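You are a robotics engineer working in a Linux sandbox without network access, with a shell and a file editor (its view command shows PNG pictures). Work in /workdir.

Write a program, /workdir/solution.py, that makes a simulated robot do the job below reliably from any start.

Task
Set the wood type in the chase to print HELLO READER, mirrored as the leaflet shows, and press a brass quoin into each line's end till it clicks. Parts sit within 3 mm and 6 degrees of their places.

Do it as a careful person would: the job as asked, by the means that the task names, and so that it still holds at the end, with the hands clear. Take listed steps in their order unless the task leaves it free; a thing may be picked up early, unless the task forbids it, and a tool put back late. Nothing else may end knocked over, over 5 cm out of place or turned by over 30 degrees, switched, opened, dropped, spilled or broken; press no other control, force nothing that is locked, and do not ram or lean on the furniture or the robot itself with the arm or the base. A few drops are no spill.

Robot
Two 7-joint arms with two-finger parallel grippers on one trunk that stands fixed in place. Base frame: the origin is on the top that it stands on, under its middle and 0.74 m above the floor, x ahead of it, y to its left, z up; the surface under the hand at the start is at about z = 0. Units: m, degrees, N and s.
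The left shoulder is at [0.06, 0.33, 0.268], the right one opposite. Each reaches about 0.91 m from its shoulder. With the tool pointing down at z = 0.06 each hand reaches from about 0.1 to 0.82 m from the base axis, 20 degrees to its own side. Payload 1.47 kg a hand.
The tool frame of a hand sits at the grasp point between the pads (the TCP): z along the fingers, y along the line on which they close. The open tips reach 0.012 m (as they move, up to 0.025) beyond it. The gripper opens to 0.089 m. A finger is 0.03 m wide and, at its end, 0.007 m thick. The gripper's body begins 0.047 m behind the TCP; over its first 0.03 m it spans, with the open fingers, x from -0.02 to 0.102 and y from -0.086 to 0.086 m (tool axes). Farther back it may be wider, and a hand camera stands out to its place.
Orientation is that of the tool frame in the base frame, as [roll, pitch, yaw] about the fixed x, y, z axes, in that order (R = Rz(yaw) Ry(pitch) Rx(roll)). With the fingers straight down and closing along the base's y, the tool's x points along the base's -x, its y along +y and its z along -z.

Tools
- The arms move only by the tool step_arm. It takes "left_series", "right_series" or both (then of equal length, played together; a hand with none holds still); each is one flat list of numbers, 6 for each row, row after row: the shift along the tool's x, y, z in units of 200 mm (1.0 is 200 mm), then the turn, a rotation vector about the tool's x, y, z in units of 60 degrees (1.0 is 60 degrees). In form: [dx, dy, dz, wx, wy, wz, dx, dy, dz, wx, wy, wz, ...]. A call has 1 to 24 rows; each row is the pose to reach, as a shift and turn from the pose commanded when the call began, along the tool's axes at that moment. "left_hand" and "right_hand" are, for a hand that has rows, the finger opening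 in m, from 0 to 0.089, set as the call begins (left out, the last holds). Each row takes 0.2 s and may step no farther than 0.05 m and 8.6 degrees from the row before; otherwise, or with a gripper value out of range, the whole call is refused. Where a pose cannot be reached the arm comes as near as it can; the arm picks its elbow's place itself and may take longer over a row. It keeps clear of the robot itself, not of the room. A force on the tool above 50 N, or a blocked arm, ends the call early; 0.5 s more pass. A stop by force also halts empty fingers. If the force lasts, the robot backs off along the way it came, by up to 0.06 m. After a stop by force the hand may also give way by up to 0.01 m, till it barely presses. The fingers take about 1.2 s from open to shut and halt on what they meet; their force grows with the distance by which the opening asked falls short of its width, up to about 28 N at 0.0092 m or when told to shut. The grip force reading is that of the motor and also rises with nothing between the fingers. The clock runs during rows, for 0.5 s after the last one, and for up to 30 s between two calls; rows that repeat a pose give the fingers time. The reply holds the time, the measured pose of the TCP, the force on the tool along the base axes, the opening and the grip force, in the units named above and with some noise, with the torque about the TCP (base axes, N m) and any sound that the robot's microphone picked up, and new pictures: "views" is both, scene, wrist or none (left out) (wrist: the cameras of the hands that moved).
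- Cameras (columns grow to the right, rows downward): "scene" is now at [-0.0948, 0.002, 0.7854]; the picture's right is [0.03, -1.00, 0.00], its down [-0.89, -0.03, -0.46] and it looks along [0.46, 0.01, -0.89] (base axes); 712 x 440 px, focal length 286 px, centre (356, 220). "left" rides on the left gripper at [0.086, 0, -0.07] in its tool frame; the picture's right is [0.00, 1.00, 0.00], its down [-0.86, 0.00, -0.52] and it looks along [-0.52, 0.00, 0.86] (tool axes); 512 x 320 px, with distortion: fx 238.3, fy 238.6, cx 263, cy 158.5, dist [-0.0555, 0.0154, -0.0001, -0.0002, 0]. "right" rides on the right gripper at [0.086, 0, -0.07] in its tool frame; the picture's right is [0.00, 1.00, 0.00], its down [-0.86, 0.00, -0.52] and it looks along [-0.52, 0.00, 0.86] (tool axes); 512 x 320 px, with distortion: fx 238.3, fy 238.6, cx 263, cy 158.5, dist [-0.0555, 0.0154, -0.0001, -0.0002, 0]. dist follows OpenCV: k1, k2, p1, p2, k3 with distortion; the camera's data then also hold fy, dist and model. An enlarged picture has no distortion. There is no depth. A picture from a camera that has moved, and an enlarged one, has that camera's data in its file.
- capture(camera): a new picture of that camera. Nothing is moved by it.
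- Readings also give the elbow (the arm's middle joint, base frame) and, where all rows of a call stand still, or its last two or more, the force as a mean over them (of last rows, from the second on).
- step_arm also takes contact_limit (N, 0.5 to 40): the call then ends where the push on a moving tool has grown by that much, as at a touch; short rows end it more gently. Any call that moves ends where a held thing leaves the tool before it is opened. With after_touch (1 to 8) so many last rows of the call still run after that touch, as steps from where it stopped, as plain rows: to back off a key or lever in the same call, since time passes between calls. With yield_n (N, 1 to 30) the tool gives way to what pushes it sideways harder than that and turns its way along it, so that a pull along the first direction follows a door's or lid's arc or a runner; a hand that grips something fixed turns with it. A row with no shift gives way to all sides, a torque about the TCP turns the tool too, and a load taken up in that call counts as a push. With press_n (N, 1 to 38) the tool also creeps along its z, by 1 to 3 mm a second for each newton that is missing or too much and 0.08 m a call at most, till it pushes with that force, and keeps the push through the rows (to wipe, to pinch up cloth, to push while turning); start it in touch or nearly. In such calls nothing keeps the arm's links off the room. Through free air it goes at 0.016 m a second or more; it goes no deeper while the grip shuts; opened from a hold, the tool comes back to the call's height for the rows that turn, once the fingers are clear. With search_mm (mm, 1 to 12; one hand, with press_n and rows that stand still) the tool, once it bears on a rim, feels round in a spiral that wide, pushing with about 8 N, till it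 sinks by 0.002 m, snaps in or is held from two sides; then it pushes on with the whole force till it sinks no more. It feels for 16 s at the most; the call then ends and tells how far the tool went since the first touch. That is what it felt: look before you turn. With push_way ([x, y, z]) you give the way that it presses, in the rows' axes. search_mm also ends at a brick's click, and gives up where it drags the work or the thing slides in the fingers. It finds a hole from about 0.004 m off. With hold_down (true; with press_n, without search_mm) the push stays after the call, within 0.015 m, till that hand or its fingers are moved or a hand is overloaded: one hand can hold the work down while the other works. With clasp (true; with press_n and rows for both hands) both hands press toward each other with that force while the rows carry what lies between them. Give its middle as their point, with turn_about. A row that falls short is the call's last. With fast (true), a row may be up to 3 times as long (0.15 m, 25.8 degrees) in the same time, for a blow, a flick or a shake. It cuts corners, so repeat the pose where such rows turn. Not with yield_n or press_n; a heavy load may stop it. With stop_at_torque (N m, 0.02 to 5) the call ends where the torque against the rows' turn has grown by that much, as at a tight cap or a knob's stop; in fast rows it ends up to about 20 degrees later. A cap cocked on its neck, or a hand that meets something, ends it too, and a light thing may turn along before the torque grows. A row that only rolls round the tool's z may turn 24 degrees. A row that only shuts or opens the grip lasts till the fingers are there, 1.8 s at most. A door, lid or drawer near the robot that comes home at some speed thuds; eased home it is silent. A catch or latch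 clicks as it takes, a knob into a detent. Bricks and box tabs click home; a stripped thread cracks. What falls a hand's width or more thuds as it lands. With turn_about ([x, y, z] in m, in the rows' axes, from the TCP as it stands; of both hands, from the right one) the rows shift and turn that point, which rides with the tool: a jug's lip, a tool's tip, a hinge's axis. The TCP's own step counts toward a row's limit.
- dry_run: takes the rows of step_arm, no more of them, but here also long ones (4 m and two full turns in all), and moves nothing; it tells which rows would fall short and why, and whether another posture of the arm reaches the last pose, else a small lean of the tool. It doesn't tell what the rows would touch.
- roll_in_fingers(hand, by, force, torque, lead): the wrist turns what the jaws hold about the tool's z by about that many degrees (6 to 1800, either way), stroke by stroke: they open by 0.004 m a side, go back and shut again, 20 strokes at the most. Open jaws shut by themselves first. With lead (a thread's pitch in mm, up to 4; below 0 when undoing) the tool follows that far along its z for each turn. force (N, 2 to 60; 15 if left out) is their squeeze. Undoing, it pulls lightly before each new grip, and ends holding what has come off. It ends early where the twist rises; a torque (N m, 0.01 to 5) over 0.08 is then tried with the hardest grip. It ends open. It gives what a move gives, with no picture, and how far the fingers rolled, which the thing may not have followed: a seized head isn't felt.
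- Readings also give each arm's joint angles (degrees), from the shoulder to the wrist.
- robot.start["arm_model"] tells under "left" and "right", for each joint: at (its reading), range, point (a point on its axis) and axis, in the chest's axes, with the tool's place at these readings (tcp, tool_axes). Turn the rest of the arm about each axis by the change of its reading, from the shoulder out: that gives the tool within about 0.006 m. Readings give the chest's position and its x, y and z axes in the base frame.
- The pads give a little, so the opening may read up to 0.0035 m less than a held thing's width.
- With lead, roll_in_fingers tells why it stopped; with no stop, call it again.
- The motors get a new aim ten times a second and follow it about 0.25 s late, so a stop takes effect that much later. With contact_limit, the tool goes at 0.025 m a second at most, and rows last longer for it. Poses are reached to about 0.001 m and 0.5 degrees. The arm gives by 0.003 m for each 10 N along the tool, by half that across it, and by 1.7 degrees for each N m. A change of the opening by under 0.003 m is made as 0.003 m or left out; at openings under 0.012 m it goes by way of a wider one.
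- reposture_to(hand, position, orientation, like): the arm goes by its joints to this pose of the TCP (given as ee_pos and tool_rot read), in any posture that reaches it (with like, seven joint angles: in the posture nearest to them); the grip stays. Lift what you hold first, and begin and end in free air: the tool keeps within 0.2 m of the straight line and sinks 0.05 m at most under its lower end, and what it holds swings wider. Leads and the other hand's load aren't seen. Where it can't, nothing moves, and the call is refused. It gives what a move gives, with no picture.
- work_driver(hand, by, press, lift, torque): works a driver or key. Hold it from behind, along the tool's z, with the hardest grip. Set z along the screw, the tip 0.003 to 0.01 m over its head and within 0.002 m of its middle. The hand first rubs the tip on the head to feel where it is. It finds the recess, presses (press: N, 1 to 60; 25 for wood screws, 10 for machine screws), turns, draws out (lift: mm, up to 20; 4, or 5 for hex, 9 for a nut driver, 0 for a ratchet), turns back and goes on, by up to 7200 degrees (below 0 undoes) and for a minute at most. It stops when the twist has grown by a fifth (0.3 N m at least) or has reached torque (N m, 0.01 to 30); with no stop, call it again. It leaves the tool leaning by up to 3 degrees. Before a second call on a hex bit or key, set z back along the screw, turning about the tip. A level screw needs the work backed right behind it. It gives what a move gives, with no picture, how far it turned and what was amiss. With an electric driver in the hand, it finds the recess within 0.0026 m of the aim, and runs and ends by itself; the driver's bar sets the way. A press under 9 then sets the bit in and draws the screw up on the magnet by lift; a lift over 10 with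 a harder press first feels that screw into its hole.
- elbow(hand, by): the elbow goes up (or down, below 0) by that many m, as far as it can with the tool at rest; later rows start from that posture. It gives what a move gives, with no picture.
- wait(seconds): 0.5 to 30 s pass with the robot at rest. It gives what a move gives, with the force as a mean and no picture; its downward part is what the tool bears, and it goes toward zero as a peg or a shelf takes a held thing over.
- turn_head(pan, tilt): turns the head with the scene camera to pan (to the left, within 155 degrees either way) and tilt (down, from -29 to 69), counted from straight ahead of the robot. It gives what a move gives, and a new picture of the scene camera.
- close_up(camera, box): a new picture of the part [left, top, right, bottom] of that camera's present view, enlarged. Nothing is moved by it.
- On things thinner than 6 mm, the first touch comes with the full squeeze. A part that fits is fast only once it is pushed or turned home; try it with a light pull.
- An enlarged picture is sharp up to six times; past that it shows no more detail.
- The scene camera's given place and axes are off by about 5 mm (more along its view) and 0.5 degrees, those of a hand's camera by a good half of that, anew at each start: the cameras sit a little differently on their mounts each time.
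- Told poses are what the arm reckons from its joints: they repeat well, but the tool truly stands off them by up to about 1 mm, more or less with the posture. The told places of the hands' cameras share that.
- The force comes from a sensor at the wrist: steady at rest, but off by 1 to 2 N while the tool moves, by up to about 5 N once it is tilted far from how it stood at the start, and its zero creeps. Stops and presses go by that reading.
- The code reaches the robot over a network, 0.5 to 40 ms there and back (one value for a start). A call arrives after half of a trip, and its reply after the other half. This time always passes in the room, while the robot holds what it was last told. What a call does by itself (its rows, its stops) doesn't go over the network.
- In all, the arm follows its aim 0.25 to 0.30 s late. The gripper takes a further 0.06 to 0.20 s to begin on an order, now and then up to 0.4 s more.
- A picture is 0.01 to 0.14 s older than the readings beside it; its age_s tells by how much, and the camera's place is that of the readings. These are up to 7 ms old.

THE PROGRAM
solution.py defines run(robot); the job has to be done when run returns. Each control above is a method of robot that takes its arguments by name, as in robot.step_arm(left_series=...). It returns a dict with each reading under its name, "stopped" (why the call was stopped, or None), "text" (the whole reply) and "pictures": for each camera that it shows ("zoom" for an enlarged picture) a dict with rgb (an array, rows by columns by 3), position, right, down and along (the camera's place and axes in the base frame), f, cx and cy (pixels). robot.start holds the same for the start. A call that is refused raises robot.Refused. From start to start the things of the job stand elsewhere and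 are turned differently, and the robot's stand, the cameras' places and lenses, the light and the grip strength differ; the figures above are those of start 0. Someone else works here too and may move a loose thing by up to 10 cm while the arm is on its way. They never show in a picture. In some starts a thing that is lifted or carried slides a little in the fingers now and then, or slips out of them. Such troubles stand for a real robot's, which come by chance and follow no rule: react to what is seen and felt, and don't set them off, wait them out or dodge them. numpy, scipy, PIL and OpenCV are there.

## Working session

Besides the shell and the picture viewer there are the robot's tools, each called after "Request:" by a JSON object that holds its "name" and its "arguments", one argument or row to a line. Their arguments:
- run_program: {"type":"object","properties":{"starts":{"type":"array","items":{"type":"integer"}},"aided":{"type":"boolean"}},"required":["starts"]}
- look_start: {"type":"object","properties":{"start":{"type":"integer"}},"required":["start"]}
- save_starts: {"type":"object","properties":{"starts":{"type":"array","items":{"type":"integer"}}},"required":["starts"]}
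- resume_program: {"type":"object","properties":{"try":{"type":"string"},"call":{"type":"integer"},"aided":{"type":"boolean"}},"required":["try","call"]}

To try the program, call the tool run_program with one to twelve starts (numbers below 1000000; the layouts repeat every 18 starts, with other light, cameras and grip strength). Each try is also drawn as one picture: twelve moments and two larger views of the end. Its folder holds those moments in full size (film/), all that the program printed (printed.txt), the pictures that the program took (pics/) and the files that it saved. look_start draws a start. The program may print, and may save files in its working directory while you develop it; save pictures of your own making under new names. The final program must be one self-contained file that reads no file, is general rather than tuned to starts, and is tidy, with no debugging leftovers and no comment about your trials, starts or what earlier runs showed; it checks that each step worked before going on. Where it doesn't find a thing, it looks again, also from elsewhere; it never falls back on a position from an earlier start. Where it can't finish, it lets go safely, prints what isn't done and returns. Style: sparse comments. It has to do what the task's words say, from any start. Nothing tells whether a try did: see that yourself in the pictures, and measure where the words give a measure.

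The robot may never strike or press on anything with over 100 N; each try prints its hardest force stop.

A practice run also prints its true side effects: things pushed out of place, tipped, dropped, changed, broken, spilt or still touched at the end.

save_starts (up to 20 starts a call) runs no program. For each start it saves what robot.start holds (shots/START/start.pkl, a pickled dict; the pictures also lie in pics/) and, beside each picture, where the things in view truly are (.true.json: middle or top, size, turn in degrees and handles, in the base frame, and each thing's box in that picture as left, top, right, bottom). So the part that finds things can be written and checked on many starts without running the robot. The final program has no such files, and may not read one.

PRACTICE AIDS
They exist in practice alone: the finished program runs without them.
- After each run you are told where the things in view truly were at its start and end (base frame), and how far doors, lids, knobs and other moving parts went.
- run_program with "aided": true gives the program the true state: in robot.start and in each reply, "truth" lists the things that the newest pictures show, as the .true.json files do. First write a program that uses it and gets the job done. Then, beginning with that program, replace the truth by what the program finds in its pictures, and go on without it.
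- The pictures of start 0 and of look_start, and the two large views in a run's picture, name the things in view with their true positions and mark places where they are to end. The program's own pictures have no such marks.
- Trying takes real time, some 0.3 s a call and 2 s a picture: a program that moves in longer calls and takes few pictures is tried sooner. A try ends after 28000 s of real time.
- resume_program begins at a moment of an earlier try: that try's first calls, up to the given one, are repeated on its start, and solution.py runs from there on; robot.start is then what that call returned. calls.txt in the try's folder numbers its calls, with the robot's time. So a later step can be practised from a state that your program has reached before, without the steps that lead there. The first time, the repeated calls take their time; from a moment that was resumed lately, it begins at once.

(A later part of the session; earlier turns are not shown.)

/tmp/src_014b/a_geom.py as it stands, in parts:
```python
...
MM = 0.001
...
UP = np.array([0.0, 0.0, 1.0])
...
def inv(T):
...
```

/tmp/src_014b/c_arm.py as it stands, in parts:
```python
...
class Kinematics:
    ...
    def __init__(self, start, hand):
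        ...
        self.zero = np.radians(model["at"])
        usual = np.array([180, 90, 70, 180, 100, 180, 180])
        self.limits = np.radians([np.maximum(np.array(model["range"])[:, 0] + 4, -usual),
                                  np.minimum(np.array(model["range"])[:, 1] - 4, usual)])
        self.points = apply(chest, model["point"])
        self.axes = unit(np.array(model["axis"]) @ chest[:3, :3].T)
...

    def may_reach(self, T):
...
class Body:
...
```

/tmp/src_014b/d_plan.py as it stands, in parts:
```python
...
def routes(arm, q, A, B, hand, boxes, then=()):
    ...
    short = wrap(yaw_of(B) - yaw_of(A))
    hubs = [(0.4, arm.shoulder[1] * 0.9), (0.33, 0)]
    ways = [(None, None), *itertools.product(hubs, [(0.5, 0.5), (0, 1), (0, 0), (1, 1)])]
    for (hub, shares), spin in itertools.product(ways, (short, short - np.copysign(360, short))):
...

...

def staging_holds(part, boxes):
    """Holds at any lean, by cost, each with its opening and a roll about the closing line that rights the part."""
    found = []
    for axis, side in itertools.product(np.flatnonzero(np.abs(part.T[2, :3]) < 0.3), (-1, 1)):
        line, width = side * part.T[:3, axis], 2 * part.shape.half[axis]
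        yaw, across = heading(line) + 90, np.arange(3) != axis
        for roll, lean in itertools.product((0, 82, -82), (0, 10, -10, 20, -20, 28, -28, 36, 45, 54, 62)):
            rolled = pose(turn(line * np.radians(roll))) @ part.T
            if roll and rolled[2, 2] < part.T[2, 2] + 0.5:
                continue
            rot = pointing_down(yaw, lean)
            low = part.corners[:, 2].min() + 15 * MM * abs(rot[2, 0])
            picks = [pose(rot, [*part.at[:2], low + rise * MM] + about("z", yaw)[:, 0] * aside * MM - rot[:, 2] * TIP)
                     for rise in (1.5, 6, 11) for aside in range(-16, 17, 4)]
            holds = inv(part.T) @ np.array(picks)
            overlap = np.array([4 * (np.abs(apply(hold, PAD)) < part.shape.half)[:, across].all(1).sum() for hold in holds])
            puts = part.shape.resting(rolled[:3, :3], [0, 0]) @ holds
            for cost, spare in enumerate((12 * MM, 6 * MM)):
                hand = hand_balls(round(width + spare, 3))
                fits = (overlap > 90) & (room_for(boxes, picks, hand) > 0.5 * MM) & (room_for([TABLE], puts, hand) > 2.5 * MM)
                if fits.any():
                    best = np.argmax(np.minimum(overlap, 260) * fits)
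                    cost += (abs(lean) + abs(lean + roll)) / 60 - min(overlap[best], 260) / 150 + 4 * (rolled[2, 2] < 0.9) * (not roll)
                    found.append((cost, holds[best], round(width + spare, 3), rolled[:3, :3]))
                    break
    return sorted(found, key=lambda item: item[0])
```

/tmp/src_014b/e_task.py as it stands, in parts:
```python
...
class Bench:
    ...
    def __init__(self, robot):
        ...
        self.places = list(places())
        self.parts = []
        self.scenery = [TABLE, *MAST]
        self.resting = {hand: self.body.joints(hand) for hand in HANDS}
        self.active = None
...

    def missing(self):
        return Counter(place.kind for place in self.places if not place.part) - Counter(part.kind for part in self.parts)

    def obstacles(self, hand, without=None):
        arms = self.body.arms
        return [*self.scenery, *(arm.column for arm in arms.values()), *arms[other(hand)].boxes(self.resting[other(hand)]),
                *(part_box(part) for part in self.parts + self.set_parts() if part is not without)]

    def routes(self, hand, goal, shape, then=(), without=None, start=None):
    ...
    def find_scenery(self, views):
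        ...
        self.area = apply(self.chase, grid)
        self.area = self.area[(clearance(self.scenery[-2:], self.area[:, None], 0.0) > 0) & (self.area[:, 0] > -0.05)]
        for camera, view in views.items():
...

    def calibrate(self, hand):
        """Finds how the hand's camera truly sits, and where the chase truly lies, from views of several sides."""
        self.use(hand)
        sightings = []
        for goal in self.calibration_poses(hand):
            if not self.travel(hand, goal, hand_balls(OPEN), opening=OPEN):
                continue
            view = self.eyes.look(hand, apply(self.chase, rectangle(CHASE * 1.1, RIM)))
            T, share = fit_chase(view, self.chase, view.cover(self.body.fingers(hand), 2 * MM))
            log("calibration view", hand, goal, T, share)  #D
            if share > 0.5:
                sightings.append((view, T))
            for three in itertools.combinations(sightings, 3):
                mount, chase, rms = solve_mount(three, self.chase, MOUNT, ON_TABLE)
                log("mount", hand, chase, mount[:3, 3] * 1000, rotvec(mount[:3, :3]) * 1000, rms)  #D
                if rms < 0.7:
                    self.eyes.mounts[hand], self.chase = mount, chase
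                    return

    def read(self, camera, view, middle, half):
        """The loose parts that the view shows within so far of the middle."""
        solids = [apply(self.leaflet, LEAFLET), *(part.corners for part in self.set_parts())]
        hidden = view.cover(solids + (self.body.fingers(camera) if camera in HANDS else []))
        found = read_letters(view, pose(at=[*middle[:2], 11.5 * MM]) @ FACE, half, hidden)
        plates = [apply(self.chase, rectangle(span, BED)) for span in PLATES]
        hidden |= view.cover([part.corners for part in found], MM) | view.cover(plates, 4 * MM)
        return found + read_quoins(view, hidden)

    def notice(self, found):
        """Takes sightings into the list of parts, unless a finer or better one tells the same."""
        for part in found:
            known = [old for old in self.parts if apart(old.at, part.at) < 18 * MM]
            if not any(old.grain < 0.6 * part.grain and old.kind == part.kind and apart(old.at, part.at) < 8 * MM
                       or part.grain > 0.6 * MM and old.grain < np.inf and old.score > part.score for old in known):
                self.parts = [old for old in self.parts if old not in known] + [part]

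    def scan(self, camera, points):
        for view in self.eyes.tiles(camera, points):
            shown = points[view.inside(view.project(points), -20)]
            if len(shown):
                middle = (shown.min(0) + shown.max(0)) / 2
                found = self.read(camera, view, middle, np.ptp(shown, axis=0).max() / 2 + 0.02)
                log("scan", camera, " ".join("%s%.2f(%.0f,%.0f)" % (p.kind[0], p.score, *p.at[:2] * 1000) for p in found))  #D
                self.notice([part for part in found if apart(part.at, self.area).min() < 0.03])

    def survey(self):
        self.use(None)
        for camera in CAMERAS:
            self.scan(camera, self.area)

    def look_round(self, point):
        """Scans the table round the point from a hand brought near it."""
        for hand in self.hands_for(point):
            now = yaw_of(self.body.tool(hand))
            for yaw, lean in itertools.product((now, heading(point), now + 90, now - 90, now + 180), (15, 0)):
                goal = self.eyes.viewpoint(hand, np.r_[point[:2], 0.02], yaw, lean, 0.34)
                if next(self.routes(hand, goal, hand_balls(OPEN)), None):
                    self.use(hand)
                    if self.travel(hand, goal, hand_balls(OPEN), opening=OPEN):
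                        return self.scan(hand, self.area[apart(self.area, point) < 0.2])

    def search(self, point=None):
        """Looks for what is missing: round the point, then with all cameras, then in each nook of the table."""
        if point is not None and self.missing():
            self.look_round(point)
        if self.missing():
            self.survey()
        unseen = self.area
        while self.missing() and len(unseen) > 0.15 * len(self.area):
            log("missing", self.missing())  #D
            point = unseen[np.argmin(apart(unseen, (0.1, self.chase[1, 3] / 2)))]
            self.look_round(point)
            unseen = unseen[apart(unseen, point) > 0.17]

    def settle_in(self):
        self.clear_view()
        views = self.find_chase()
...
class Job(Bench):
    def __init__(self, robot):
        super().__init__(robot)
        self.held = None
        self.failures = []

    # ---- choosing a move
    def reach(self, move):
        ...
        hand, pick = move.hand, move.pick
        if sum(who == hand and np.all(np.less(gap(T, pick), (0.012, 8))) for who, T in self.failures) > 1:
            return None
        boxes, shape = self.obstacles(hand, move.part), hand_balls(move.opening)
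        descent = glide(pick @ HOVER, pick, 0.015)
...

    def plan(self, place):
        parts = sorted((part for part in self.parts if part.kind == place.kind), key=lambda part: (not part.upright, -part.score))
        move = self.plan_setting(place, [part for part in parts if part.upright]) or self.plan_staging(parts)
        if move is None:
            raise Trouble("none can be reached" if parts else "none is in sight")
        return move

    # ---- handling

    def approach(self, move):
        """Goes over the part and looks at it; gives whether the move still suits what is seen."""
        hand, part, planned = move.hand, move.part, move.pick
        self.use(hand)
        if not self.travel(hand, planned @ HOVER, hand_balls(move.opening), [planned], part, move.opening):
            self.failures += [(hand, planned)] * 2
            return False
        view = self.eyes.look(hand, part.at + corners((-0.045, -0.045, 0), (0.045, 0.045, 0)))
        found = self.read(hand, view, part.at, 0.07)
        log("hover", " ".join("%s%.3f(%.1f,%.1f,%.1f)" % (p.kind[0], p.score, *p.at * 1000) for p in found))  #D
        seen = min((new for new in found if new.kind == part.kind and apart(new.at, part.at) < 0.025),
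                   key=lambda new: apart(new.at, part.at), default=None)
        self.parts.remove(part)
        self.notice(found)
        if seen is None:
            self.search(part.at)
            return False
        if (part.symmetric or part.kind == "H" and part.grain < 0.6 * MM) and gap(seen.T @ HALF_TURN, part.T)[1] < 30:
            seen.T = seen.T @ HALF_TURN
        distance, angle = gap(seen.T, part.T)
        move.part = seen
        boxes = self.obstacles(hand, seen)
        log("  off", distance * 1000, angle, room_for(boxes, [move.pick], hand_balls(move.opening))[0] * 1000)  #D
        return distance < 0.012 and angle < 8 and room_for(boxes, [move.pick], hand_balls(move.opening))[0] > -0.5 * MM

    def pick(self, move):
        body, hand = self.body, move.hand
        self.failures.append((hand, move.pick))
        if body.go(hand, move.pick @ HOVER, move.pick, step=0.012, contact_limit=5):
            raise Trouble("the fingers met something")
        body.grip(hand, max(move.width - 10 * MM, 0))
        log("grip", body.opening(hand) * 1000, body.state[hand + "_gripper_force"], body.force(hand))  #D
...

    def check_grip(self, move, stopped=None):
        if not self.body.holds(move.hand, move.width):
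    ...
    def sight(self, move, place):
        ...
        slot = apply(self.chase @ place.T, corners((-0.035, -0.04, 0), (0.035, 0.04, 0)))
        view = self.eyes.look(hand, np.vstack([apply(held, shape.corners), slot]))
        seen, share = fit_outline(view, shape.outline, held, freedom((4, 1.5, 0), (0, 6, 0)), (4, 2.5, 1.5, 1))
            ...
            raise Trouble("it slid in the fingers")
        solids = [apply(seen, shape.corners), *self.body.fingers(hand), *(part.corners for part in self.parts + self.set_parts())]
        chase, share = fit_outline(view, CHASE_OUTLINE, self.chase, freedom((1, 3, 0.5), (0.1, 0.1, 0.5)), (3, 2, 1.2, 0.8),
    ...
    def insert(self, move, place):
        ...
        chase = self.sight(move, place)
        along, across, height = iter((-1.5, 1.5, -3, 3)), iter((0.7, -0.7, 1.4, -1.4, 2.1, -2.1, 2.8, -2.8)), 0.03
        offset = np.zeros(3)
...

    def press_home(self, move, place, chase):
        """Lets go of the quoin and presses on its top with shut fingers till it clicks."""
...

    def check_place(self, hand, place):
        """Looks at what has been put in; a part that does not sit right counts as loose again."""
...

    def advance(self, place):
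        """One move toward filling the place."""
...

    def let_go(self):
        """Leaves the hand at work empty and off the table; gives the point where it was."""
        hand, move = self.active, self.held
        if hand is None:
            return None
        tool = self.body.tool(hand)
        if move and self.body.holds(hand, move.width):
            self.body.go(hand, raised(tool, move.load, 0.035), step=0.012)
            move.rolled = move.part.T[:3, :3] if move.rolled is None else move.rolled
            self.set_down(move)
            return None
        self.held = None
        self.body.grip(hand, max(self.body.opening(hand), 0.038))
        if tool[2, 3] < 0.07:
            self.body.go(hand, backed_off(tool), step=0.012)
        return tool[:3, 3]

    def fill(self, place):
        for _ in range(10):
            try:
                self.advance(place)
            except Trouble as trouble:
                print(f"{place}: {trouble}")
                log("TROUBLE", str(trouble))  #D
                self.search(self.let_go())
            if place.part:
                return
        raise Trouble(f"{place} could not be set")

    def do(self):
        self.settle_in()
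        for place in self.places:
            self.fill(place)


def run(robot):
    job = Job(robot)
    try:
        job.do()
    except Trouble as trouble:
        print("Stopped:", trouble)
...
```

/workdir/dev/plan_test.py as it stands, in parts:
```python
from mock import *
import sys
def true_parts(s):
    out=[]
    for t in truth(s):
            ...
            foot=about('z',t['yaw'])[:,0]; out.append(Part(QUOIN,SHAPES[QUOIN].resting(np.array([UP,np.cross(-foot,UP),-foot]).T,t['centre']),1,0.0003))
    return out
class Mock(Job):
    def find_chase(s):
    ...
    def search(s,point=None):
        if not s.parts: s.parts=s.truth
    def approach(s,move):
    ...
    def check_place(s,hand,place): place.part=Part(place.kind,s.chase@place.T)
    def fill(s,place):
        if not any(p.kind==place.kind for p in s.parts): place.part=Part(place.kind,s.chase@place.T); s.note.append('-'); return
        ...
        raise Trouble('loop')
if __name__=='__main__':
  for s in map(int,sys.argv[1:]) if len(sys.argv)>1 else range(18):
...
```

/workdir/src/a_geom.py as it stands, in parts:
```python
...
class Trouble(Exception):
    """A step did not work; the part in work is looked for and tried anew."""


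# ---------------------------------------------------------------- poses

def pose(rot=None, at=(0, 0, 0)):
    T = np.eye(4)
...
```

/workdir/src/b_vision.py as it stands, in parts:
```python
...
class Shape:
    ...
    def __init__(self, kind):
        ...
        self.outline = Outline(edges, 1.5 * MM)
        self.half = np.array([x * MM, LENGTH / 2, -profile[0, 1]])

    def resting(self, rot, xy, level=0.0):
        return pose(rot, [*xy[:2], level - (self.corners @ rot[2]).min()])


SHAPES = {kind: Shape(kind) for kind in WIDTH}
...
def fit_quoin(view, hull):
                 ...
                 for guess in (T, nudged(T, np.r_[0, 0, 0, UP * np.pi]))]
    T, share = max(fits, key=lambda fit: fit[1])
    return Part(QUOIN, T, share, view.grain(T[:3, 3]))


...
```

```bash
cd /workdir && python - <<'E'
def rep(a,b):
    global s
    assert s.count(a)==1,(s.count(a),a)
    s=s.replace(a,b)
p='src/b_vision.py'; s=open(p).read()
rep('''        self.half = np.array([x * MM, LENGTH / 2, -profile[0, 1]])

    def resting(self, rot, xy, level=0.0):
        return pose(rot, [*xy[:2], level - (self.corners @ rot[2]).min()])
''','''        self.half = np.array([x * MM, LENGTH / 2, -profile[0, 1]])
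        self.bulk = np.vstack([self.corners, UP * self.half])

    def resting(self, rot, xy, level=0.0):
        return pose(rot, [*xy[:2], level - (self.bulk @ rot[2]).min()])
''')
rep('''    T, share = max(fits, key=lambda fit: fit[1])
    return Part(QUOIN, T, share, view.grain(T[:3, 3]))
''','''    misses = np.array([extents(hull) - extents(view.project(apply(T, shape.corners))) for T, _ in fits])
    misses = np.minimum(np.abs(misses - np.median(misses, axis=1, keepdims=True)), 8).mean(1)
    T, share = fits[np.argmax([share for _, share in fits] - 0.09 * misses)]
    return Part(QUOIN, T, share, view.grain(T[:3, 3]))
''')
s+='''

class Silhouette:
    """A patch's hull in one view; whole marks the directions in which nothing cuts it short."""

    def __init__(self, view, hull, hidden):
        self.view, self.hidden = view, hidden
        self.extents, self.ray = extents(hull), unit(view.cast(centre_of(hull), 0) - view.eye)
        cut = cv2.dilate(hidden.view(np.uint8), disc(3), borderValue=1)
        self.whole = sample(cut, hull[(hull @ COMPASS.T).argmax(0)]) == 0

    def misses(self, points):
        """By how many mm the hull reaches beyond these corners, in each direction."""
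        beyond = (self.extents - extents(self.view.project(points))) * self.view.grain(points.reshape(-1, 3)[0]) / MM
        return np.where(self.whole, beyond, np.maximum(beyond, 0))


def meeting_point(silhouettes):
    across = [np.eye(3) - np.outer(seen.ray, seen.ray) for seen in silhouettes]
    return np.linalg.solve(sum(across), sum(square @ seen.view.eye for square, seen in zip(across, silhouettes)))


def face_evidence(kind, T, silhouettes):
    """Speaks for a pose whose face shows the letter, and against one whose face should show it and does not."""
    face = T @ FACE
    views = [seen.view for seen in silhouettes if unit(seen.view.eye - face[:3, 3]) @ T[:3, 2] > 0.35]
    if kind == QUOIN or not views:
        return 0.0
    return 2 * (max(fit_face(view, kind, T, freedom((1, 1, 0), (0, 0, 2)), 1.0).score for view in views) - 0.7)


def fit_tumbled(kind, silhouettes):
    """Fits a part that may lie any way to its silhouettes, then to its edges and its face."""
    shape, free = SHAPES[kind], freedom((8, 8, 8), (25, 25, 25))

    def misses(points):
        return np.concatenate([seen.misses(points) for seen in silhouettes], axis=-1)

    def misfit(points):
        return np.log1p(misses(points) ** 2).mean(-1)

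    def settled(T):
        def placed(x):
            return misses(apply(moved(T, free, x), shape.corners))

        x = np.zeros(6)
        for _ in range(7):
            x = x - newton_step(placed, x, 1 / (1 + placed(x) ** 2 / 4))
        return moved(T, free, x)

    attitudes = Rotation.random(1500, random_state=0).as_matrix()
    points = shape.corners @ attitudes.transpose(0, 2, 1) + meeting_point(silhouettes)
    for size in (6, 4, 3, 2, 1):
        shifts = np.vstack([np.eye(3), -np.eye(3), np.zeros(3)]) * size * MM
        points += shifts[np.argmin([misfit(points + shift) for shift in shifts], axis=0)][:, None]
    poses = [settled(pose(attitudes[i], points[i, 0] - attitudes[i] @ shape.corners[0])) for i in misfit(points).argsort()[:16]]
    best = min(poses, key=lambda T: misfit(apply(T, shape.corners)))
    fits = []
    for rot in Rotation.create_group("O").as_matrix():
        T, share = fit_edges([(seen.view, seen.hidden) for seen in silhouettes], shape.outline, settled(best @ pose(rot)),
                             freedom((3, 3, 3), (8, 8, 8)), (3, 2, 1.5))
        fits.append((share - 0.2 * misfit(apply(T, shape.corners)) + face_evidence(kind, T, silhouettes), T))
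    score, T = max(fits, key=lambda fit: fit[0])
    return Part(kind, T, score, 0.3 * MM)
'''
open(p,'w').write(s)

p='src/c_arm.py'; s=open(p).read()
rep('''        usual = np.array([180, 90, 70, 180, 100, 180, 180])
        self.limits = np.radians([np.maximum(np.array(model["range"])[:, 0] + 4, -usual),
                                  np.minimum(np.array(model["range"])[:, 1] - 4, usual)])
''','''        low, high = np.array(model["range"]).T
        self.limits = np.radians([np.maximum(low + 4, [-180, -55, -70, -180, -100, -180, -180]),
                                  np.minimum(high - 4, [180, 90, 70, 180, 100, 180, 180])])
''')
open(p,'w').write(s)

p='src/d_plan.py'; s=open(p).read()
rep(s[s.index('def staging_holds('):],'''def staging_holds(part, boxes):
    """Holds at any lean, by cost, each with its opening and the axes, rolled toward upright, in which the part is set down."""
    found = []
    for axis, side in itertools.product(np.flatnonzero(np.abs(part.T[2, :3]) < 0.6), (-1, 1)):
        line, width = side * part.T[:3, axis], 2 * part.shape.half[axis]
        yaw, across, level_line = heading(line) + 90, np.arange(3) != axis, unit(line * [1, 1, 0])
        bank = Rotation.align_vectors([line], [level_line])[0].as_matrix()
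        level = levelled(bank.T @ part.T[:3, :3])
        for roll, lean in itertools.product((0, 82, -82), (0, 10, -10, 20, -20, 28, -28, 36, 45, 54, 62)):
            rolled = turn(level_line * np.radians(roll)) @ level
            if roll and rolled[2, 2] < level[2, 2] + 0.5:
                continue
            rot = bank @ pointing_down(yaw, lean)
            low = part.corners[:, 2].min() + 15 * MM * abs(rot[2, 0])
            picks = [pose(rot, part.at + bank @ (UP * (low + rise * MM - part.at[2]) + about("z", yaw)[:, 0] * aside * MM)
                          - rot[:, 2] * TIP) for rise in (1.5, 6, 11, 16, 21) for aside in range(-16, 17, 4)]
            holds = inv(part.T) @ np.array(picks)
            overlap = np.array([4 * (np.abs(apply(hold, PAD)) < part.shape.half)[:, across].all(1).sum() for hold in holds])
            puts = part.shape.resting(rolled, [0, 0]) @ holds
            leans = abs(lean) + np.degrees(np.arccos(np.clip(-puts[0, 2, 2], -1, 1)))
            for cost, spare in enumerate((12 * MM, 6 * MM)):
                hand = hand_balls(round(width + spare, 3))
                fits = (overlap > 90) & (room_for(boxes, picks, hand) > 0.5 * MM) & (room_for([TABLE], puts, hand) > 2.5 * MM)
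                if fits.any():
                    best = np.argmax(np.minimum(overlap, 260) * fits)
                    cost += leans / 60 - min(overlap[best], 260) / 150 + 4 * (rolled[2, 2] < 0.9) * (not roll)
                    found.append((cost, holds[best], round(width + spare, 3), rolled))
                    break
    return sorted(found, key=lambda item: item[0])
''')
open(p,'w').write(s)
E
```

```text
(no output)
```

```bash
cd /workdir && python - <<'E'
def rep(a,b):
    global s
    assert s.count(a)==1,(s.count(a),a)
    s=s.replace(a,b)
def between(a,b): return s[s.index(a):s.index(b)]
p='src/e_task.py'; s=open(p).read()
rep('''        self.parts = []
        self.scenery = [TABLE, *MAST]
''','''        self.parts, self.patches = [], []
        self.given_up = Counter()
        self.scenery = [TABLE, *MAST]
''')
rep('''    def missing(self):
        return Counter(place.kind for place in self.places if not place.part) - Counter(part.kind for part in self.parts)
''','''    def missing(self):
        needed = Counter(place.kind for place in self.places if not place.part)
        return needed - Counter(part.kind for part in self.parts) - self.given_up

    def on_chase(self, point):
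        xy = apply(inv(self.chase), point)[:2]
        return (xy > CHASE[0] - 9 * MM).all() and (xy < CHASE[1] + 9 * MM).all()
''')
rep("self.area = self.area[(clearance(self.scenery[-2:], self.area[:, None], 0.0) > 0) & (self.area[:, 0] > -0.05)]",
    "self.area = self.area[clearance(self.scenery[-2:], self.area[:, None], 0.0) > 0]")
rep(between('    def calibrate(self, hand):','    def notice(self, found):'),'''    def calibrate(self, hand):
        """Finds how the hand's camera truly sits, and where the chase truly lies, from views of several sides."""
        self.use(hand)
        sightings, fits = [], []
        for goal in self.calibration_poses(hand):
            if not self.travel(hand, goal, hand_balls(OPEN), opening=OPEN):
                continue
            view = self.eyes.look(hand, apply(self.chase, rectangle(CHASE * 1.1, RIM)))
            T, share = fit_chase(view, self.chase, view.cover(self.body.fingers(hand), 2 * MM))
            log("calibration view", hand, goal, T, share)  #D
            if share > 0.62:
                sightings.append((view, T))
                fits = [solve_mount(some, self.chase, MOUNT, ON_TABLE)
                        for some in itertools.combinations(sightings, min(len(sightings), 3))]
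            if len(sightings) >= 3 and min(fit[2] for fit in fits) < 0.45:
                break
        if fits:
            self.eyes.mounts[hand], self.chase, _ = min(fits, key=lambda fit: fit[2])
            log("mount", hand, self.chase, self.eyes.mounts[hand][:3, 3] * 1000, rotvec(self.eyes.mounts[hand][:3, :3]) * 1000, _)  #D

    def hidden(self, camera, view, parts=()):
        """What the leaflet, the fingers, the chase's brass plates, the type that is set and these parts cover."""
        hidden = view.cover([apply(self.leaflet, LEAFLET), *(self.body.fingers(camera) if camera in HANDS else [])])
        plates = [apply(self.chase, rectangle(span, BED)) for span in PLATES]
        margin = 1.5 * MM + 2.5 * view.grain(view.cast(view.size / 2, 0.01))
        return hidden | view.cover(plates + [part.corners for part in [*self.set_parts(), *parts]], margin)

    def read(self, camera, view, middle, half):
        """The upright letters and the quoins that the view shows on the table, within so far of the middle."""
        found = read_letters(view, pose(at=[*middle[:2], 11.5 * MM]) @ FACE, half, self.hidden(camera, view))
        found += read_quoins(view, self.hidden(camera, view) | view.cover([part.corners for part in found], MM))
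        return [part for part in found if not self.on_chase(part.at) and apart(part.at, self.area).min() < 0.03]

    def unknown_patches(self, camera, view):
        """Patches of wood or brass that are no known part: the hull of each and about where it lies."""
        hulls = [hull for _, hull in find_patches(view, self.hidden(camera, view, self.parts), 0.12)]
        return [(hull, view.cast(centre_of(hull), 0.015)) for hull in hulls]

''')
rep(between('    def scan(self, camera, points):','    def settle_in(self):'),'''    def scan(self, camera, points):
        for view in self.eyes.tiles(camera, points):
            shown = points[view.inside(view.project(points), -20)]
            if len(shown):
                middle = (shown.min(0) + shown.max(0)) / 2
                found = self.read(camera, view, middle, np.ptp(shown, axis=0).max() / 2 + 0.02)
                self.notice(found)
                self.patches += [at for _, at in self.unknown_patches(camera, view)]
                log("scan", camera, " ".join("%s%.2f(%.0f,%.0f)" % (p.kind[0], p.score, *p.at[:2] * 1000) for p in found), "patches", " ".join("(%.0f,%.0f)" % (*at[:2] * 1000,) for _, at in self.unknown_patches(camera, view)))  #D

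    def survey(self):
        self.use(None)
        for camera in CAMERAS:
            self.scan(camera, self.area)

    def aim(self, hand, point, yaws, leans, distance):
        """Points the hand's camera at the point in the first of these ways that is open; gives whether one was."""
        for yaw, lean in itertools.product(yaws, leans):
            goal = self.eyes.viewpoint(hand, np.r_[point[:2], 0.02], yaw, lean, distance)
            if next(self.routes(hand, goal, hand_balls(OPEN)), None):
                self.use(hand)
                if self.travel(hand, goal, hand_balls(OPEN), opening=OPEN):
                    return True
        return False

    def look_round(self, point):
        """Scans the table round the point from a hand brought near it."""
        for (distance, leans), hand in itertools.product(((0.34, (15, 0)), (0.45, (0, -15))), self.hands_for(point)):
            now = yaw_of(self.body.tool(hand))
            if self.aim(hand, point, (now, heading(point), now + 90, now - 90, now + 180), leans, distance):
                return self.scan(hand, self.area[apart(self.area, point) < 0.2])

    def examine(self, point):
        """Looks at a spot from all sides for a missing part that has toppled, or has come down on the chase."""
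        silhouettes, sides_seen, blanks = [], [], 0
        for hand in self.hands_for(point):
            for yaw in yaw_of(self.body.tool(hand)) + np.array([0, 90, 180, 270, 315, 225, 135, 45]):
                if len(silhouettes) == 4 or blanks > 1 + len(silhouettes) or not self.missing():
                    break
                if any(abs(wrap(yaw - side)) < 40 for side in sides_seen) or not self.aim(hand, point, [yaw], (-15, 0), 0.21):
                    continue
                sides_seen.append(yaw)
                view = self.eyes.look(hand, np.r_[point[:2], 0] + corners((-0.05, -0.05, 0), (0.05, 0.05, 0.04)))
                self.notice([part for part in self.read(hand, view, point, 0.08) if part.kind != QUOIN])
                hull, at = min(self.unknown_patches(hand, view), key=lambda patch: apart(patch[1], point), default=(None, None))
                log("examine", hand, yaw, point[:2] * 1000, None if at is None else at * 1000)  #D
                keep(examine=dict(parts=[(p.kind, p.T) for p in self.parts], set=[(p.kind, p.T) for p in self.set_parts()], chase=self.chase, leaflet=self.leaflet, point=point, missing=self.missing()))  #D
                if hull is None or apart(at, point) > 0.05:
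                    blanks += 1
                    continue
                silhouettes.append(Silhouette(view, hull, self.hidden(hand, view, self.parts)))
                point = meeting_point(silhouettes) if len(silhouettes) > 2 else at
        if len(silhouettes) < 2 or not self.missing():
            return
        part = max((fit_tumbled(kind, silhouettes) for kind in self.missing()), key=lambda fit: fit.score)
        log("TUMBLED", part.kind, part.T, part.T[2, :3] * 10, part.score)  #D
        if part.flat:
            part.T = pose(levelled(part.T[:3, :3]), part.at)
        if part.flat and part.corners[:, 2].min() < 4 * MM:
            part.T = part.shape.resting(part.T[:3, :3], part.at)
        if part.score > 0.25:
            self.parts.append(part)

    def looks(self, point):
        """Takes one look after another: round the point, with all cameras, at the chase, into each nook."""
        if point is not None:
            yield self.look_round(point)
        yield self.survey()
        if point is not None:
            self.patches += [point, *(part.at for part in self.set_parts()[1::2])]
            yield
        unseen = self.area
        while len(unseen) > 0.15 * len(self.area):
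            nook = unseen[np.argmin(apart(unseen, self.chase[:3, 3] / 2))]
            yield self.look_round(nook)
            unseen = unseen[apart(unseen, nook) > 0.17]

    def search(self, point=None):
        """Looks for the parts that are missing; those that do not turn up are given up for now."""
        if not self.missing():
            return
        log("missing", self.missing(), point)  #D
        self.patches, examined = [], []
        for _ in self.looks(point):
            for patch in sorted(self.patches, key=lambda at: apart(at, self.chase[:3, 3] if point is None else point)):
                known = [*examined, *(part.at for part in self.parts)]
                if self.missing() and all(apart(patch, at) > 0.018 for at in known) and self.is_open(patch):
                    examined.append(patch)
                    self.examine(patch)
            if not self.missing():
                return
        self.given_up += self.missing()

    def is_open(self, point):
        """Whether the point is on the free part of the table, not at a box, a tray or the robot's foot."""
        furniture = [*MAST, *self.scenery[len(MAST) + 3:]]
        return apart(point, self.area).min() < 0.03 and clearance(furniture, point[None, None], 0.0)[0] > 5 * MM

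''')

rep('''        if sum(who == hand and np.all(np.less(gap(T, pick), (0.012, 8))) for who, T in self.failures) > 1:
            return None
''','''        failures = sum(who == hand and np.all(np.less(gap(T, pick), (0.012, 8))) for who, T in self.failures)
        if failures > (move.opening - move.width < 9 * MM):
            return None
''')
rep(between('    def plan(self, place):','    def check_grip(self, move, stopped=None):'),'''    def plan(self, place):
        """The next move for this place; what has come down on the chase is dealt with first."""
        parts = ([part for part in self.parts if self.on_chase(part.at)]
                 or sorted((part for part in self.parts if part.kind == place.kind), key=lambda part: (not part.upright, -part.score)))
        move = (self.plan_setting(place, [part for part in parts if part.upright and part.kind == place.kind])
                or self.plan_staging(parts))
        if move is None:
            self.failures.clear()
            self.given_up.clear()
            raise Hindered("none can be reached" if parts else "none is in sight")
        return move

    # ---- handling

    def recognise(self, hand, view, part):
        """The part as the view from over it shows it, or None; its neighbours are taken note of."""
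        found = self.read(hand, view, part.at, 0.07)
        log("hover", " ".join("%s%.3f(%.1f,%.1f,%.1f)" % (p.kind[0], p.score, *p.at * 1000) for p in found))  #D
        on_table = part.flat and part.corners[:, 2].min() < 3 * MM and not self.on_chase(part.at)
        if on_table and (part.upright or part.kind == QUOIN):
            self.notice(found)
            return min((new for new in found if new.kind == part.kind and apart(new.at, part.at) < 0.025),
                       key=lambda new: apart(new.at, part.at), default=None)
        self.notice([new for new in found if apart(new.at, part.at) > 0.02])
        spread = flat_freedom(part.T) if part.flat else freedom((0.5, 0.5, 0.5), (1, 1, 1))
        T, share = fit_outline(view, part.shape.outline, part.T, spread, (4, 2.5, 1.5, 1), self.hidden(hand, view, self.parts))
        log("tracked", (inv(part.T) @ T)[:3, 3] * 1000, gap(part.T, T)[1], share)  #D
        if share < 0.3:
            return None
        self.parts.append(Part(part.kind, T, share, view.grain(part.at)))
        return self.parts[-1]

    def approach(self, move):
        """Goes over the part and looks at it; gives whether the move still suits what is seen."""
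        hand, part, planned = move.hand, move.part, move.pick
        self.use(hand)
        self.last_seen = part.at
        if not self.travel(hand, planned @ HOVER, hand_balls(move.opening), [planned], part, move.opening):
            self.failures += [(hand, planned)] * 2
            return False
        self.parts.remove(part)
        seen = self.recognise(hand, self.eyes.look(hand, part.at + corners((-0.045, -0.045, 0), (0.045, 0.045, 0))), part)
        if seen is None or seen not in self.parts:
            return False
        if (part.symmetric or part.kind == "H" and part.grain < 0.6 * MM) and gap(seen.T @ HALF_TURN, part.T)[1] < 30:
            seen.T = seen.T @ HALF_TURN
        distance, angle = gap(seen.T, part.T)
        move.part = seen
        boxes = self.obstacles(hand, seen)
        log("  off", distance * 1000, angle, room_for(boxes, [move.pick], hand_balls(move.opening))[0] * 1000)  #D
        return distance < 0.012 and angle < 8 and room_for(boxes, [move.pick], hand_balls(move.opening))[0] > -0.5 * MM

    def pick(self, move):
        body, hand = self.body, move.hand
        self.parts.remove(move.part)
        body.go(hand, move.pick @ HOVER, move.pick, step=0.012, contact_limit=5)
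        arrived = gap(body.tool(hand), move.pick)[0] < 2.5 * MM
        if arrived:
            body.grip(hand, max(move.width - 10 * MM, 0))
        log("grip", body.opening(hand) * 1000, body.state[hand + "_gripper_force"], body.force(hand), gap(body.tool(hand), move.pick)[0] * 1000)  #D
        if not (arrived and body.holds(hand, move.width)):
            self.failures.append((hand, move.pick))
            body.grip(hand, move.opening)
            body.go(hand, move.pick @ HOVER, step=0.012)
            self.examine(move.part.at)
            raise Trouble("the grip missed" if arrived else "the fingers met something")
        self.held = move
        stopped = body.go(hand, move.lifted(self.obstacles(hand)), step=0.012)
        self.check_grip(move, stopped)

''')
rep('''        self.held = None
        self.failures = []
''','''        self.held = self.last_seen = None
        self.failures = []
''')
rep(between('''        view = self.eyes.look(hand, np.vstack([apply(held, shape.corners), slot]))''','''        solids = [apply(seen, shape.corners)'''),
'''        view = self.eyes.look(hand, np.vstack([apply(held, shape.corners * 1.3), slot]))
        seen, share = fit_outline(view, shape.outline, held, freedom((3, 1.5, 0), (0, 0, 0)), (4, 2.5, 1.5, 1))
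        slid = (inv(held) @ seen)[:3, 3]
        log("held", slid * 1000, gap(held, seen)[1], share)  #D
        if share < 0.25 or abs(slid[0]) > 6 * MM:
            raise Trouble("it slid in the fingers")
''')
rep(between('''        along, across, height = iter(''','''    def press_home('''),'''        across, offset, height = iter((0.7, -0.7, 1.4, -1.4, 2.1, -2.1, 2.8, -2.8)), np.zeros(3), 0.03
        while np.abs(offset).max() < 7:
            put = move.over(chase @ shifted(place.entry, offset * MM))
            if height < 0.03:
                body.go(hand, shifted(body.tool(hand), UP * 3 * MM))
            body.go(hand, shifted(put, UP * height), shifted(put, UP * -3 * MM), step=0.005, contact_limit=4)
            self.check_grip(move)
            height = body.tool(hand)[2, 3] - put[2, 3] + 3 * MM
            log("insert", offset, height * 1000 - 3, body.force(hand), bool(body.state["stopped"]))  #D
            if height < 10 * MM:
                return chase @ pose(at=offset * [0, MM, 0])
            if height < 18.5 * MM:
                offset[:2] = offset[0] + (0.4 if place.kind == QUOIN else -0.4), next(across, np.inf)
            else:
                offset[0] -= 1.5
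        raise Trouble("it does not go in")

    def close_up(self, move, place, chase):
        """Slides the letter along the slot till it meets its neighbour."""
        body, hand = self.body, move.hand
        tool = body.tool(hand)
        goal = move.over(chase @ shifted(place.T, [3 * MM, 0, 0]))
        goal[2, 3] = tool[2, 3] + 0.8 * MM
        body.go(hand, shifted(tool, UP * 0.8 * MM), goal, step=0.001, contact_limit=5)
        log("slide", (inv(chase @ place.T) @ body.tool(hand) @ inv(move.hold))[:3, 3] * 1000, body.force(hand), bool(body.state["stopped"]))  #D
        self.check_grip(move)

''')
rep(between('''    def check_place(self, hand, place):''','''    def advance(self, place):'''),'''    def shows(self, view, place):
        """Whether the view shows the right letter at this place, the right way round."""
        T, spread = self.chase @ place.T, freedom((5, 2, 0), (0, 0, 5))
        seen = fit_face(view, place.kind, fit_face(view, place.kind, T, spread, 1.0).T, spread, 0.45)
        log("placed", str(place), inv(T) @ seen.T, seen.score)  #D
        return seen.score > 0.85 and gap(seen.T, T)[0] < 5 * MM

    def check_place(self, hand, place):
        T = self.chase @ place.T
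        self.last_seen = T[:3, 3]
        if place.kind == QUOIN and not self.body.clicked:
            raise Trouble("it has not clicked")
        around = apply(T, corners((-0.04, -0.03, 0.01), (0.04, 0.03, 0.01)))
        if place.kind != QUOIN and not self.shows(self.eyes.look(hand, around), place):
            raise Trouble("it does not sit right")
        place.part = Part(place.kind, T)

    def proofread(self, row):
        """The places of a line that, seen from two sides, do not show their letters."""
        doubtful = [place for place in self.places if place.row == row and place.kind != QUOIN]
        line = apply(self.chase, rectangle(SLOTS[row] + [[-0.01], [0.01]], 0.03))
        hand, views = self.hands_for(line.mean(0))[0], 0
        for yaw in yaw_of(self.body.tool(hand)) + np.array([0, 90, 180, 270]):
            if doubtful and views < 2 and self.aim(hand, line.mean(0), [yaw], (15, 0), 0.26):
                view, views = self.eyes.look(hand, line), views + 1
                doubtful = [place for place in doubtful if not self.shows(view, place)]
        return doubtful if views else []

    def check_line(self, row):
        """Before a line is locked: from its first wrong place on, its letters count as loose again."""
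        wrong = self.proofread(row)
        if wrong:
            for place in self.places[self.places.index(wrong[0]):]:
                self.parts += [place.part] * bool(place.part and place not in wrong)
                place.part = None
            self.last_seen = apply(self.chase, wrong[0].T[:3, 3])
            raise Trouble(f"{wrong[0]} is out of place")

''')
rep(s[s.index('''    def let_go(self):'''):],'''    def let_go(self):
        """Leaves the hand at work empty and off the table."""
        hand, move = self.active, self.held
        if hand is None:
            return
        tool = self.body.tool(hand)
        if move:
            self.last_seen = tool[:3, 3]
        if move and self.body.holds(hand, move.width):
            self.body.go(hand, raised(tool, move.load, 0.035), step=0.012)
            move.rolled = move.part.T[:3, :3] if move.rolled is None else move.rolled
            return self.set_down(move)
        self.held = None
        self.body.grip(hand, max(self.body.opening(hand), 0.038))
        if tool[2, 3] < 0.07:
            self.body.go(hand, backed_off(tool), step=0.012)

    def do(self):
        self.settle_in()
        patience, proofread, upset = Counter(), set(), False
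        while place := next((place for place in self.places if not place.part), None):
            patience[place] += 1
            if patience[place] > 20:
                raise Trouble(f"{place} could not be set")
            try:
                if upset:
                    self.let_go()
                    upset = False
                self.search(self.last_seen)
                if place.kind == QUOIN and place not in proofread:
                    self.check_line(place.row)
                    proofread.add(place)
                self.advance(place)
            except Trouble as trouble:
                print(f"{place}: {trouble}")
                log("TROUBLE", str(trouble))  #D
                patience[place] += 6 * isinstance(trouble, Hindered)
                upset = True
        for row in range(len(LINES)):
            for place in self.proofread(row):
                place.part = None

    def finish(self):
        """Puts down whatever is still held, if need be where the hand is, and takes the hands away."""
        with contextlib.suppress(Trouble):
            if self.held or not all(place.part for place in self.places):
                self.let_go()
        with contextlib.suppress(Trouble):
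            if self.held:
                tool = self.body.tool(self.active)
                self.body.go(self.active, shifted(tool, -UP * tool[2, 3]), step=0.006, contact_limit=3)
                self.release(self.held, self.held.opening)
            self.use(None)


def run(robot):
    job = Job(robot)
    try:
        job.do()
    except Trouble as trouble:
        print("Stopped:", trouble)
        log("STOPPED", str(trouble))  #D
    finally:
        pickle.dump(LOG, open("log.pkl", "wb"))  #D
        job.finish()
    left = [str(place) for place in job.places if not place.part]
    print("Not done: " + ", ".join(left) if left else "Both lines are set and locked.")
    log("END")  #D
''')
open(p,'w').write(s)
p='src/a_geom.py'; s=open(p).read()
rep('''tried anew."""
''','''tried anew."""


class Hindered(Trouble):
    """No move is open at all."""
''')
open(p,'w').write(s)
E
python build.py; cd dev; sed -i 's/def fill(s,place):/def fill_old(s,place):/' plan_test.py; python - <<'E'
s=open('plan_test.py').read()
a=s.index('    def fill_old'); b=s.index("if __name__")
s=s[:a]+'''    def proofread(s,row):
        line=apply(s.chase,rectangle(SLOTS[row],0.03)); hand=s.hands_for(line.mean(0))[0]
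        if not any(s.aim(hand,line.mean(0),[y],(15,0),0.26) for y in yaw_of(s.body.tool(hand))+np.array([0,90,180,270])): s.note.append('NOPROOF')
        return []
    def advance(s,place):
        if not any(p.kind==place.kind for p in s.parts): place.part=Part(place.kind,s.chase@place.T); s.note.append('-'); return
        t=time.time(); Job.advance(s,place)
        if time.time()-t>5: s.note.append('(%.0fs)'%(time.time()-t))
'''+s[b:]
s=s.replace("    return out\n","    if s==11 and not any(p.kind=='O' for p in out): out.append(Part('O',SHAPES['O'].resting(about('z',OYAW),(-0.116,0.019)),1,0.0003))\n    return out\n").replace("import sys\n","import sys\nOYAW=float(os.environ.get('OYAW',0))\n")
s=s.replace("if not s.parts: s.parts=s.truth","if s.truth: s.parts,s.truth=s.truth,None")
open('plan_test.py','w').write(s)
E
grep -n "letter o" /workdir/runs/014_start119/*.txt | head; python - <<'E'
from lib import *
L=load_log('014_start119')
print({str(t) for l in L if l.get('truth') for t in l['truth'] if t['name']=='letter o block'})
E
```

```text
1884 lines
{"{'name': 'letter o block', 'centre': [-0.116, 0.019, 0.012], 'size': [0.024, 0.03, 0.023], 'yaw': 42.0, 'tilt': 0, 'foot_top_z': [0.0, 0.023]}"}
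```

```bash
cd /workdir/dev && export OYAW=42 OMP_NUM_THREADS=1; (timeout 560 python plan_test.py 0 1 2 3 4 5 6 7 8 > /tmp/p1.txt 2>&1 &); timeout 560 python plan_test.py 11 9 10 12 13 14 15 16 17 > /tmp/p2.txt 2>&1; sleep 10; cat /tmp/p1.txt /tmp/p2.txt | cut -c1-250
```

```text
0 l[90, 0, -90] r[-90, 0, 90] Hl El Ll Ll Or*-10 Or qr*0 qr*-20 (5s) qr Rr Er Ar Dr Er Rr*0 Rr qr*-20 qr | 19s calls 194 sim 397
   mock: unreachable ['advance', 'release', 'go', 'follow', 'step'] 4 5 [-35.   7.  79. 142. -11.  38. 142.] [0.35 0.05 0.1 ]
1 l[90, 0, 270] r[270, 0, 90] Hl El Ll Ll Ol ql*-20 ql Rl El Ar Dr Er Rl ql*0 ql*-20 qr | 21s calls 192 sim 407
2 l[135, 45, -45] r[-45, 135, 215] Hl Er Lr Lr Or qr*-20 qr Rr Er Ar Dr Er*0 Er Rl qr*-20 ql (5s) | 19s calls 184 sim 368
3 l[135, 45, -45] r[-45, 45, 135] Hr Er Lr Lr Ol*0 (5s) Ol qr*-20 qr Rr Er Al Dl El Rl qr*-20 qr | 23s calls 188 sim 384
4 l[90, 0, 270] r[270, 0, 90] Hr Er Lr Lr Or ql*0 ql*-20 ql Rl El Ar Dr Er Rr qr*-20 (5s) qr | 20s calls 181 sim 359
5 l[90, 0, -90] r[-90, 0, 90] Hl El Ll Ll Or qr*0 qr*-20 qr Rr Er Ar Dr Er Rr qr*-20 qr | 17s calls 177 sim 346
6 l[90, 0, 270] r[270, 0, 90] Hr Er Lr Lr Orn qr*-20 qr Rr Er Ar Dl El Rl qr*-20 qr | 13s calls 170 sim 326
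   mock: unreachable ['advance', 'set_down', 'go', 'follow', 'step'] 6 7 [  38.   18.  -13.  153.   74.   68. -171.] [0.2  0.07 0.02]
7 l[90, 0, 270] r[270, 0, 90] Hr Er Lr Lr Or qr*-10 (5s) qr*0 ql*-20 ql Rl El Al Dl El Rr*-20 Rr qr*-20 qr | 26s calls 193 sim 371
8 l[89, -1, 269] r[269, -1, 89] Hl El Ll Ll Ol ql*-20 ql Rl Er*-10 (5s) Er Ar Dr Er*-10 (24s) Er Rr qr*-20 ql | 47s calls 185 sim 362
the O of HELLO: none can be reached
the O of HELLO: none can be reached
the O of HELLO: none can be reached
11 l[135, 45, -45] r[-45, 135, 215] Hr Er Lr Lr TROUBLE the O of HELLO could not be set | 56s calls 61 sim 133
9 l[90, 0, -90] r[-90, 0, 90] Hl El Ll Lr Or qr*54 NOWAY ql Rl El Al Dl El Rr*-20 Rr qr*-20 qr | 19s calls 183 sim 357
10 l[90, 0, 270] r[270, 0, 90] Hl El Ll Ll Oln ql*-20 ql Rl El Al Dl El Rr qr*-20 qr | 13s calls 173 sim 361
12 l[89, -1, 269] r[269, 89, 169] Hr Er Lr Lr Or*0 Or ql*-20n ql Rl*0 Rl El Al Dl Er Rr*0 Rr qr*0 qr*-20 qr | 21s calls 212 sim 427
13 l[90, 0, -90] r[-90, 0, 90] Hl El Ll Ll Ol qr*-20 (7s) qr Rr Er Ar Dl Eln Rl ql*-20 ql | 20s calls 173 sim 332
   mock: unreachable ['advance', 'set_down', 'go', 'follow', 'step'] 6 7 [ 73.  51.   1. 158.   4. -90.   1.] [0.2  0.07 0.02]
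   mock: unreachable ['set_down', 'release', 'go', 'follow', 'step'] 1 5 [ 48.  55. -20. 158. -63. -91. -21.] [ 0.21 -0.04  0.03]
14 l[90, 0, 270] r[270, 0, 90] Hr Er Lr Lr Or ql*-20 ql Rl El Al Dl Er Rr qr*-20 (7s) ql | 22s calls 177 sim 359
15 l[134, 44, -46] r[-46, 44, 134] Hl El Ll Ll*-10 Ll Ol qr*-20 qr Rr Er Ar Dr El*-10 El Rr qr*-20 qr | 19s calls 193 sim 389
   mock: unreachable ['advance', 'pick', 'go', 'follow', 'step'] 5 6 [ 39. -30. -32. 177. -29.  33. -57.] [ 0.27 -0.26  0.04]
the O of HELLO: the fingers met something
16 l[134, 44, -46] r[-46, 44, 134] Hl*-10 Hl El Ll Lr Or Ol ql*-28 ql Rl Er Ar Dl Er Rl ql*0 ql*-20 ql | 23s calls 203 sim 416
17 l[90, 0, 270] r[270, 0, 90] Hl El Ll Ll Ol ql*-20 qr Rr Er Ar Dr Er*-10 (8s) Er Rr qr*0 qr*-20 qr | 22s calls 189 sim 369
```

```bash
cd /workdir/dev && cat > o11.py <<'E'
import os; os.environ['OYAW']='42'
from plan_test import *
r=Robot(11); j=Mock(r); j.truth=true_parts(11); j.note=[]; j.settle_in()
print(np.array(r.start['arm_model']['left']['range']).T, np.array(r.start['arm_model']['right']['range']).T, j.chase[:3,3])
O=[p for p in j.parts if p.kind=='O'][0]
print([(p.kind,p.at[:2]) for p in j.parts if apart(p.at,O.at)<0.2])
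for hand in HANDS:
    boxes=j.obstacles(hand,O); arm=j.body.arms[hand]
    H=staging_holds(O,boxes); print(hand,len(H))
    for c,hold,op,rolled in H[:30]:
        pick=O.T@hold; sh=hand_balls(op); desc=glide(pick@HOVER,pick,0.015)
        rm=room_for(boxes,desc,sh).min()
        ik=[]
        A=j.body.tool(hand); B=pick@HOVER; short=wrap(yaw_of(B)-yaw_of(A))
        for spin in (short,short-np.copysign(360,short)):
            f=arm.follow(j.body.joints(hand),glide(A,shifted(B,UP*0.2),spin=spin)+glide(shifted(B,UP*0.2),B)+desc); ik.append(f and np.degrees(f[0]).round().tolist())
        print('  yaw %.0f lean %.0f op %.3f room %.1f'%(yaw_of(pick),np.degrees(np.arcsin(pick[2,0])),op,rm*1000),arm.may_reach(B),ik)
E
python o11.py; python - <<'E'
from read_test import *
L=load_log('014_start119'); ims=[]
for i,l in enumerate(L):
    if l.get('view'):
        v=view_of(l)
        if v.inside(v.project(np.array([-0.116,0.019,0.02])),10) and len(ims)<4 and i<60 and (not ims or i>last+2): ims.append(v.rgb.astype(np.uint8)); last=i; print(i,l['camera'])
tile(ims,2)
E
```

```text
[[-175. -116. -175.   -3. -175.  -95. -175.]
 [ 175.  118.  175.  181.  175.  178.  175.]] [[-175. -116. -175.   -3. -175.  -95. -175.]
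 [ 175.  118.  175.  181.  175.  178.  175.]] [ 0.28 -0.12  0.  ]
[('O', array([-0.12,  0.02]))]
left 13
  yaw 132 lean -10 op 0.036 room 1.9 True [None, [102.0, 3.0, 22.0, 154.0, -28.0, 23.0, -78.0]]
  yaw 132 lean -20 op 0.036 room 3.3 True [None, [94.0, 4.0, 32.0, 152.0, -50.0, 29.0, -56.0]]
  yaw -48 lean 20 op 0.036 room 2.3 True [None, None]
  yaw -48 lean 28 op 0.036 room 3.6 True [None, None]
  yaw 132 lean -28 op 0.036 room 2.9 True [None, [91.0, 7.0, 39.0, 151.0, -62.0, 37.0, -44.0]]
  yaw -48 lean 36 op 0.036 room 3.7 True [None, None]
  yaw -48 lean 45 op 0.036 room 3.7 True [None, None]
  yaw 42 lean 45 op 0.042 room 0.7 True [None, None]
  yaw -48 lean 54 op 0.036 room 3.7 True [None, None]
  yaw 42 lean 54 op 0.042 room 3.7 True [None, None]
  yaw -48 lean 62 op 0.036 room 3.6 True [None, None]
  yaw 42 lean 62 op 0.042 room 3.6 True [None, None]
  yaw 42 lean 36 op 0.042 room 0.8 True [None, None]
right 13
  yaw 132 lean -10 op 0.036 room 1.9 True [[76.0, 22.0, 42.0, 131.0, -24.0, 45.0, 5.0], None]
  yaw 132 lean -20 op 0.036 room 3.3 True [[78.0, 28.0, 43.0, 123.0, -26.0, 59.0, 7.0], None]
  yaw -48 lean 20 op 0.036 room 2.3 True [None, None]
  yaw -48 lean 28 op 0.036 room 3.6 True [None, None]
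  yaw 132 lean -28 op 0.036 room 2.9 True [[80.0, 34.0, 43.0, 117.0, -28.0, 70.0, 9.0], None]
  yaw -48 lean 36 op 0.036 room 3.7 True [None, None]
  yaw -48 lean 45 op 0.036 room 3.7 True [None, None]
  yaw 42 lean 45 op 0.042 room 0.7 True [None, None]
  yaw -48 lean 54 op 0.036 room 3.7 True [None, None]
  yaw 42 lean 54 op 0.042 room 3.7 True [None, None]
  yaw -48 lean 62 op 0.036 room 3.6 True [None, None]
  yaw 42 lean 62 op 0.042 room 3.6 True [None, None]
  yaw 42 lean 36 op 0.042 room 0.8 True [None, None]
0 scene
37 right
```

View /tmp/m.png

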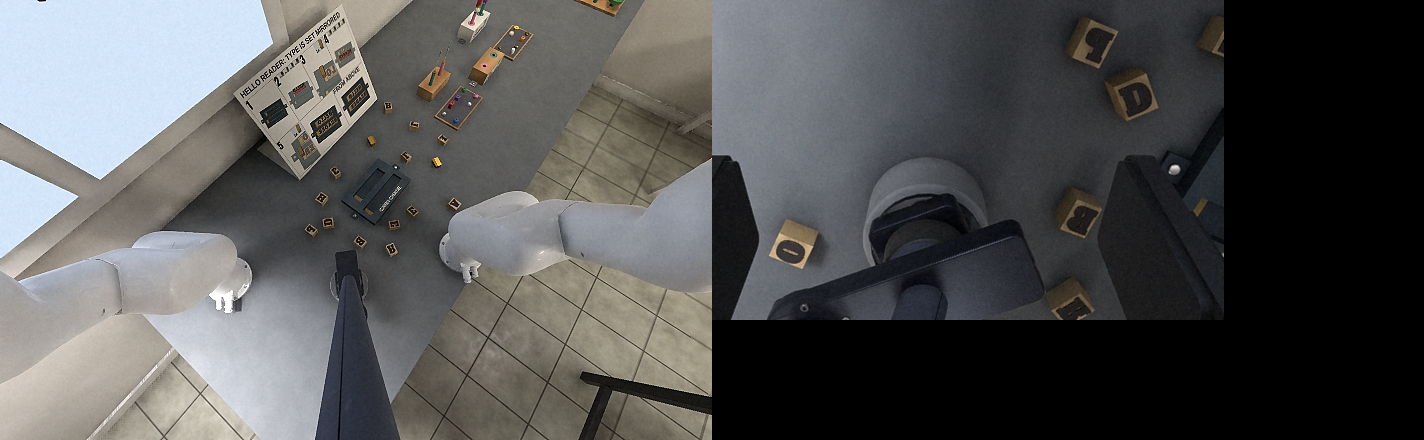

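```bash
cd /workdir && python - <<'E'
p='src/d_plan.py'; s=open(p).read()
a="    hubs = [(0.4, arm.shoulder[1] * 0.9), (0.33, 0)]\n"
assert a in s
s=s.replace(a,a+"    if min(A[0, 3], B[0, 3]) < 0.05:\n        hubs.insert(0, (-0.04, arm.shoulder[1] * 0.48))\n")
open(p,'w').write(s)
E
cd dev; export OYAW=42; python plan_test.py 11 | cut -c1-250
```

```text
11 l[135, 45, -45] r[-45, 135, 215] Hr Er Lr Lr Or*45 (18s) Or qr*-20 qr Rr El Al*-10 (19s) Al Dl El Rl qr*-20 qr | 50s calls 198 sim 391
```

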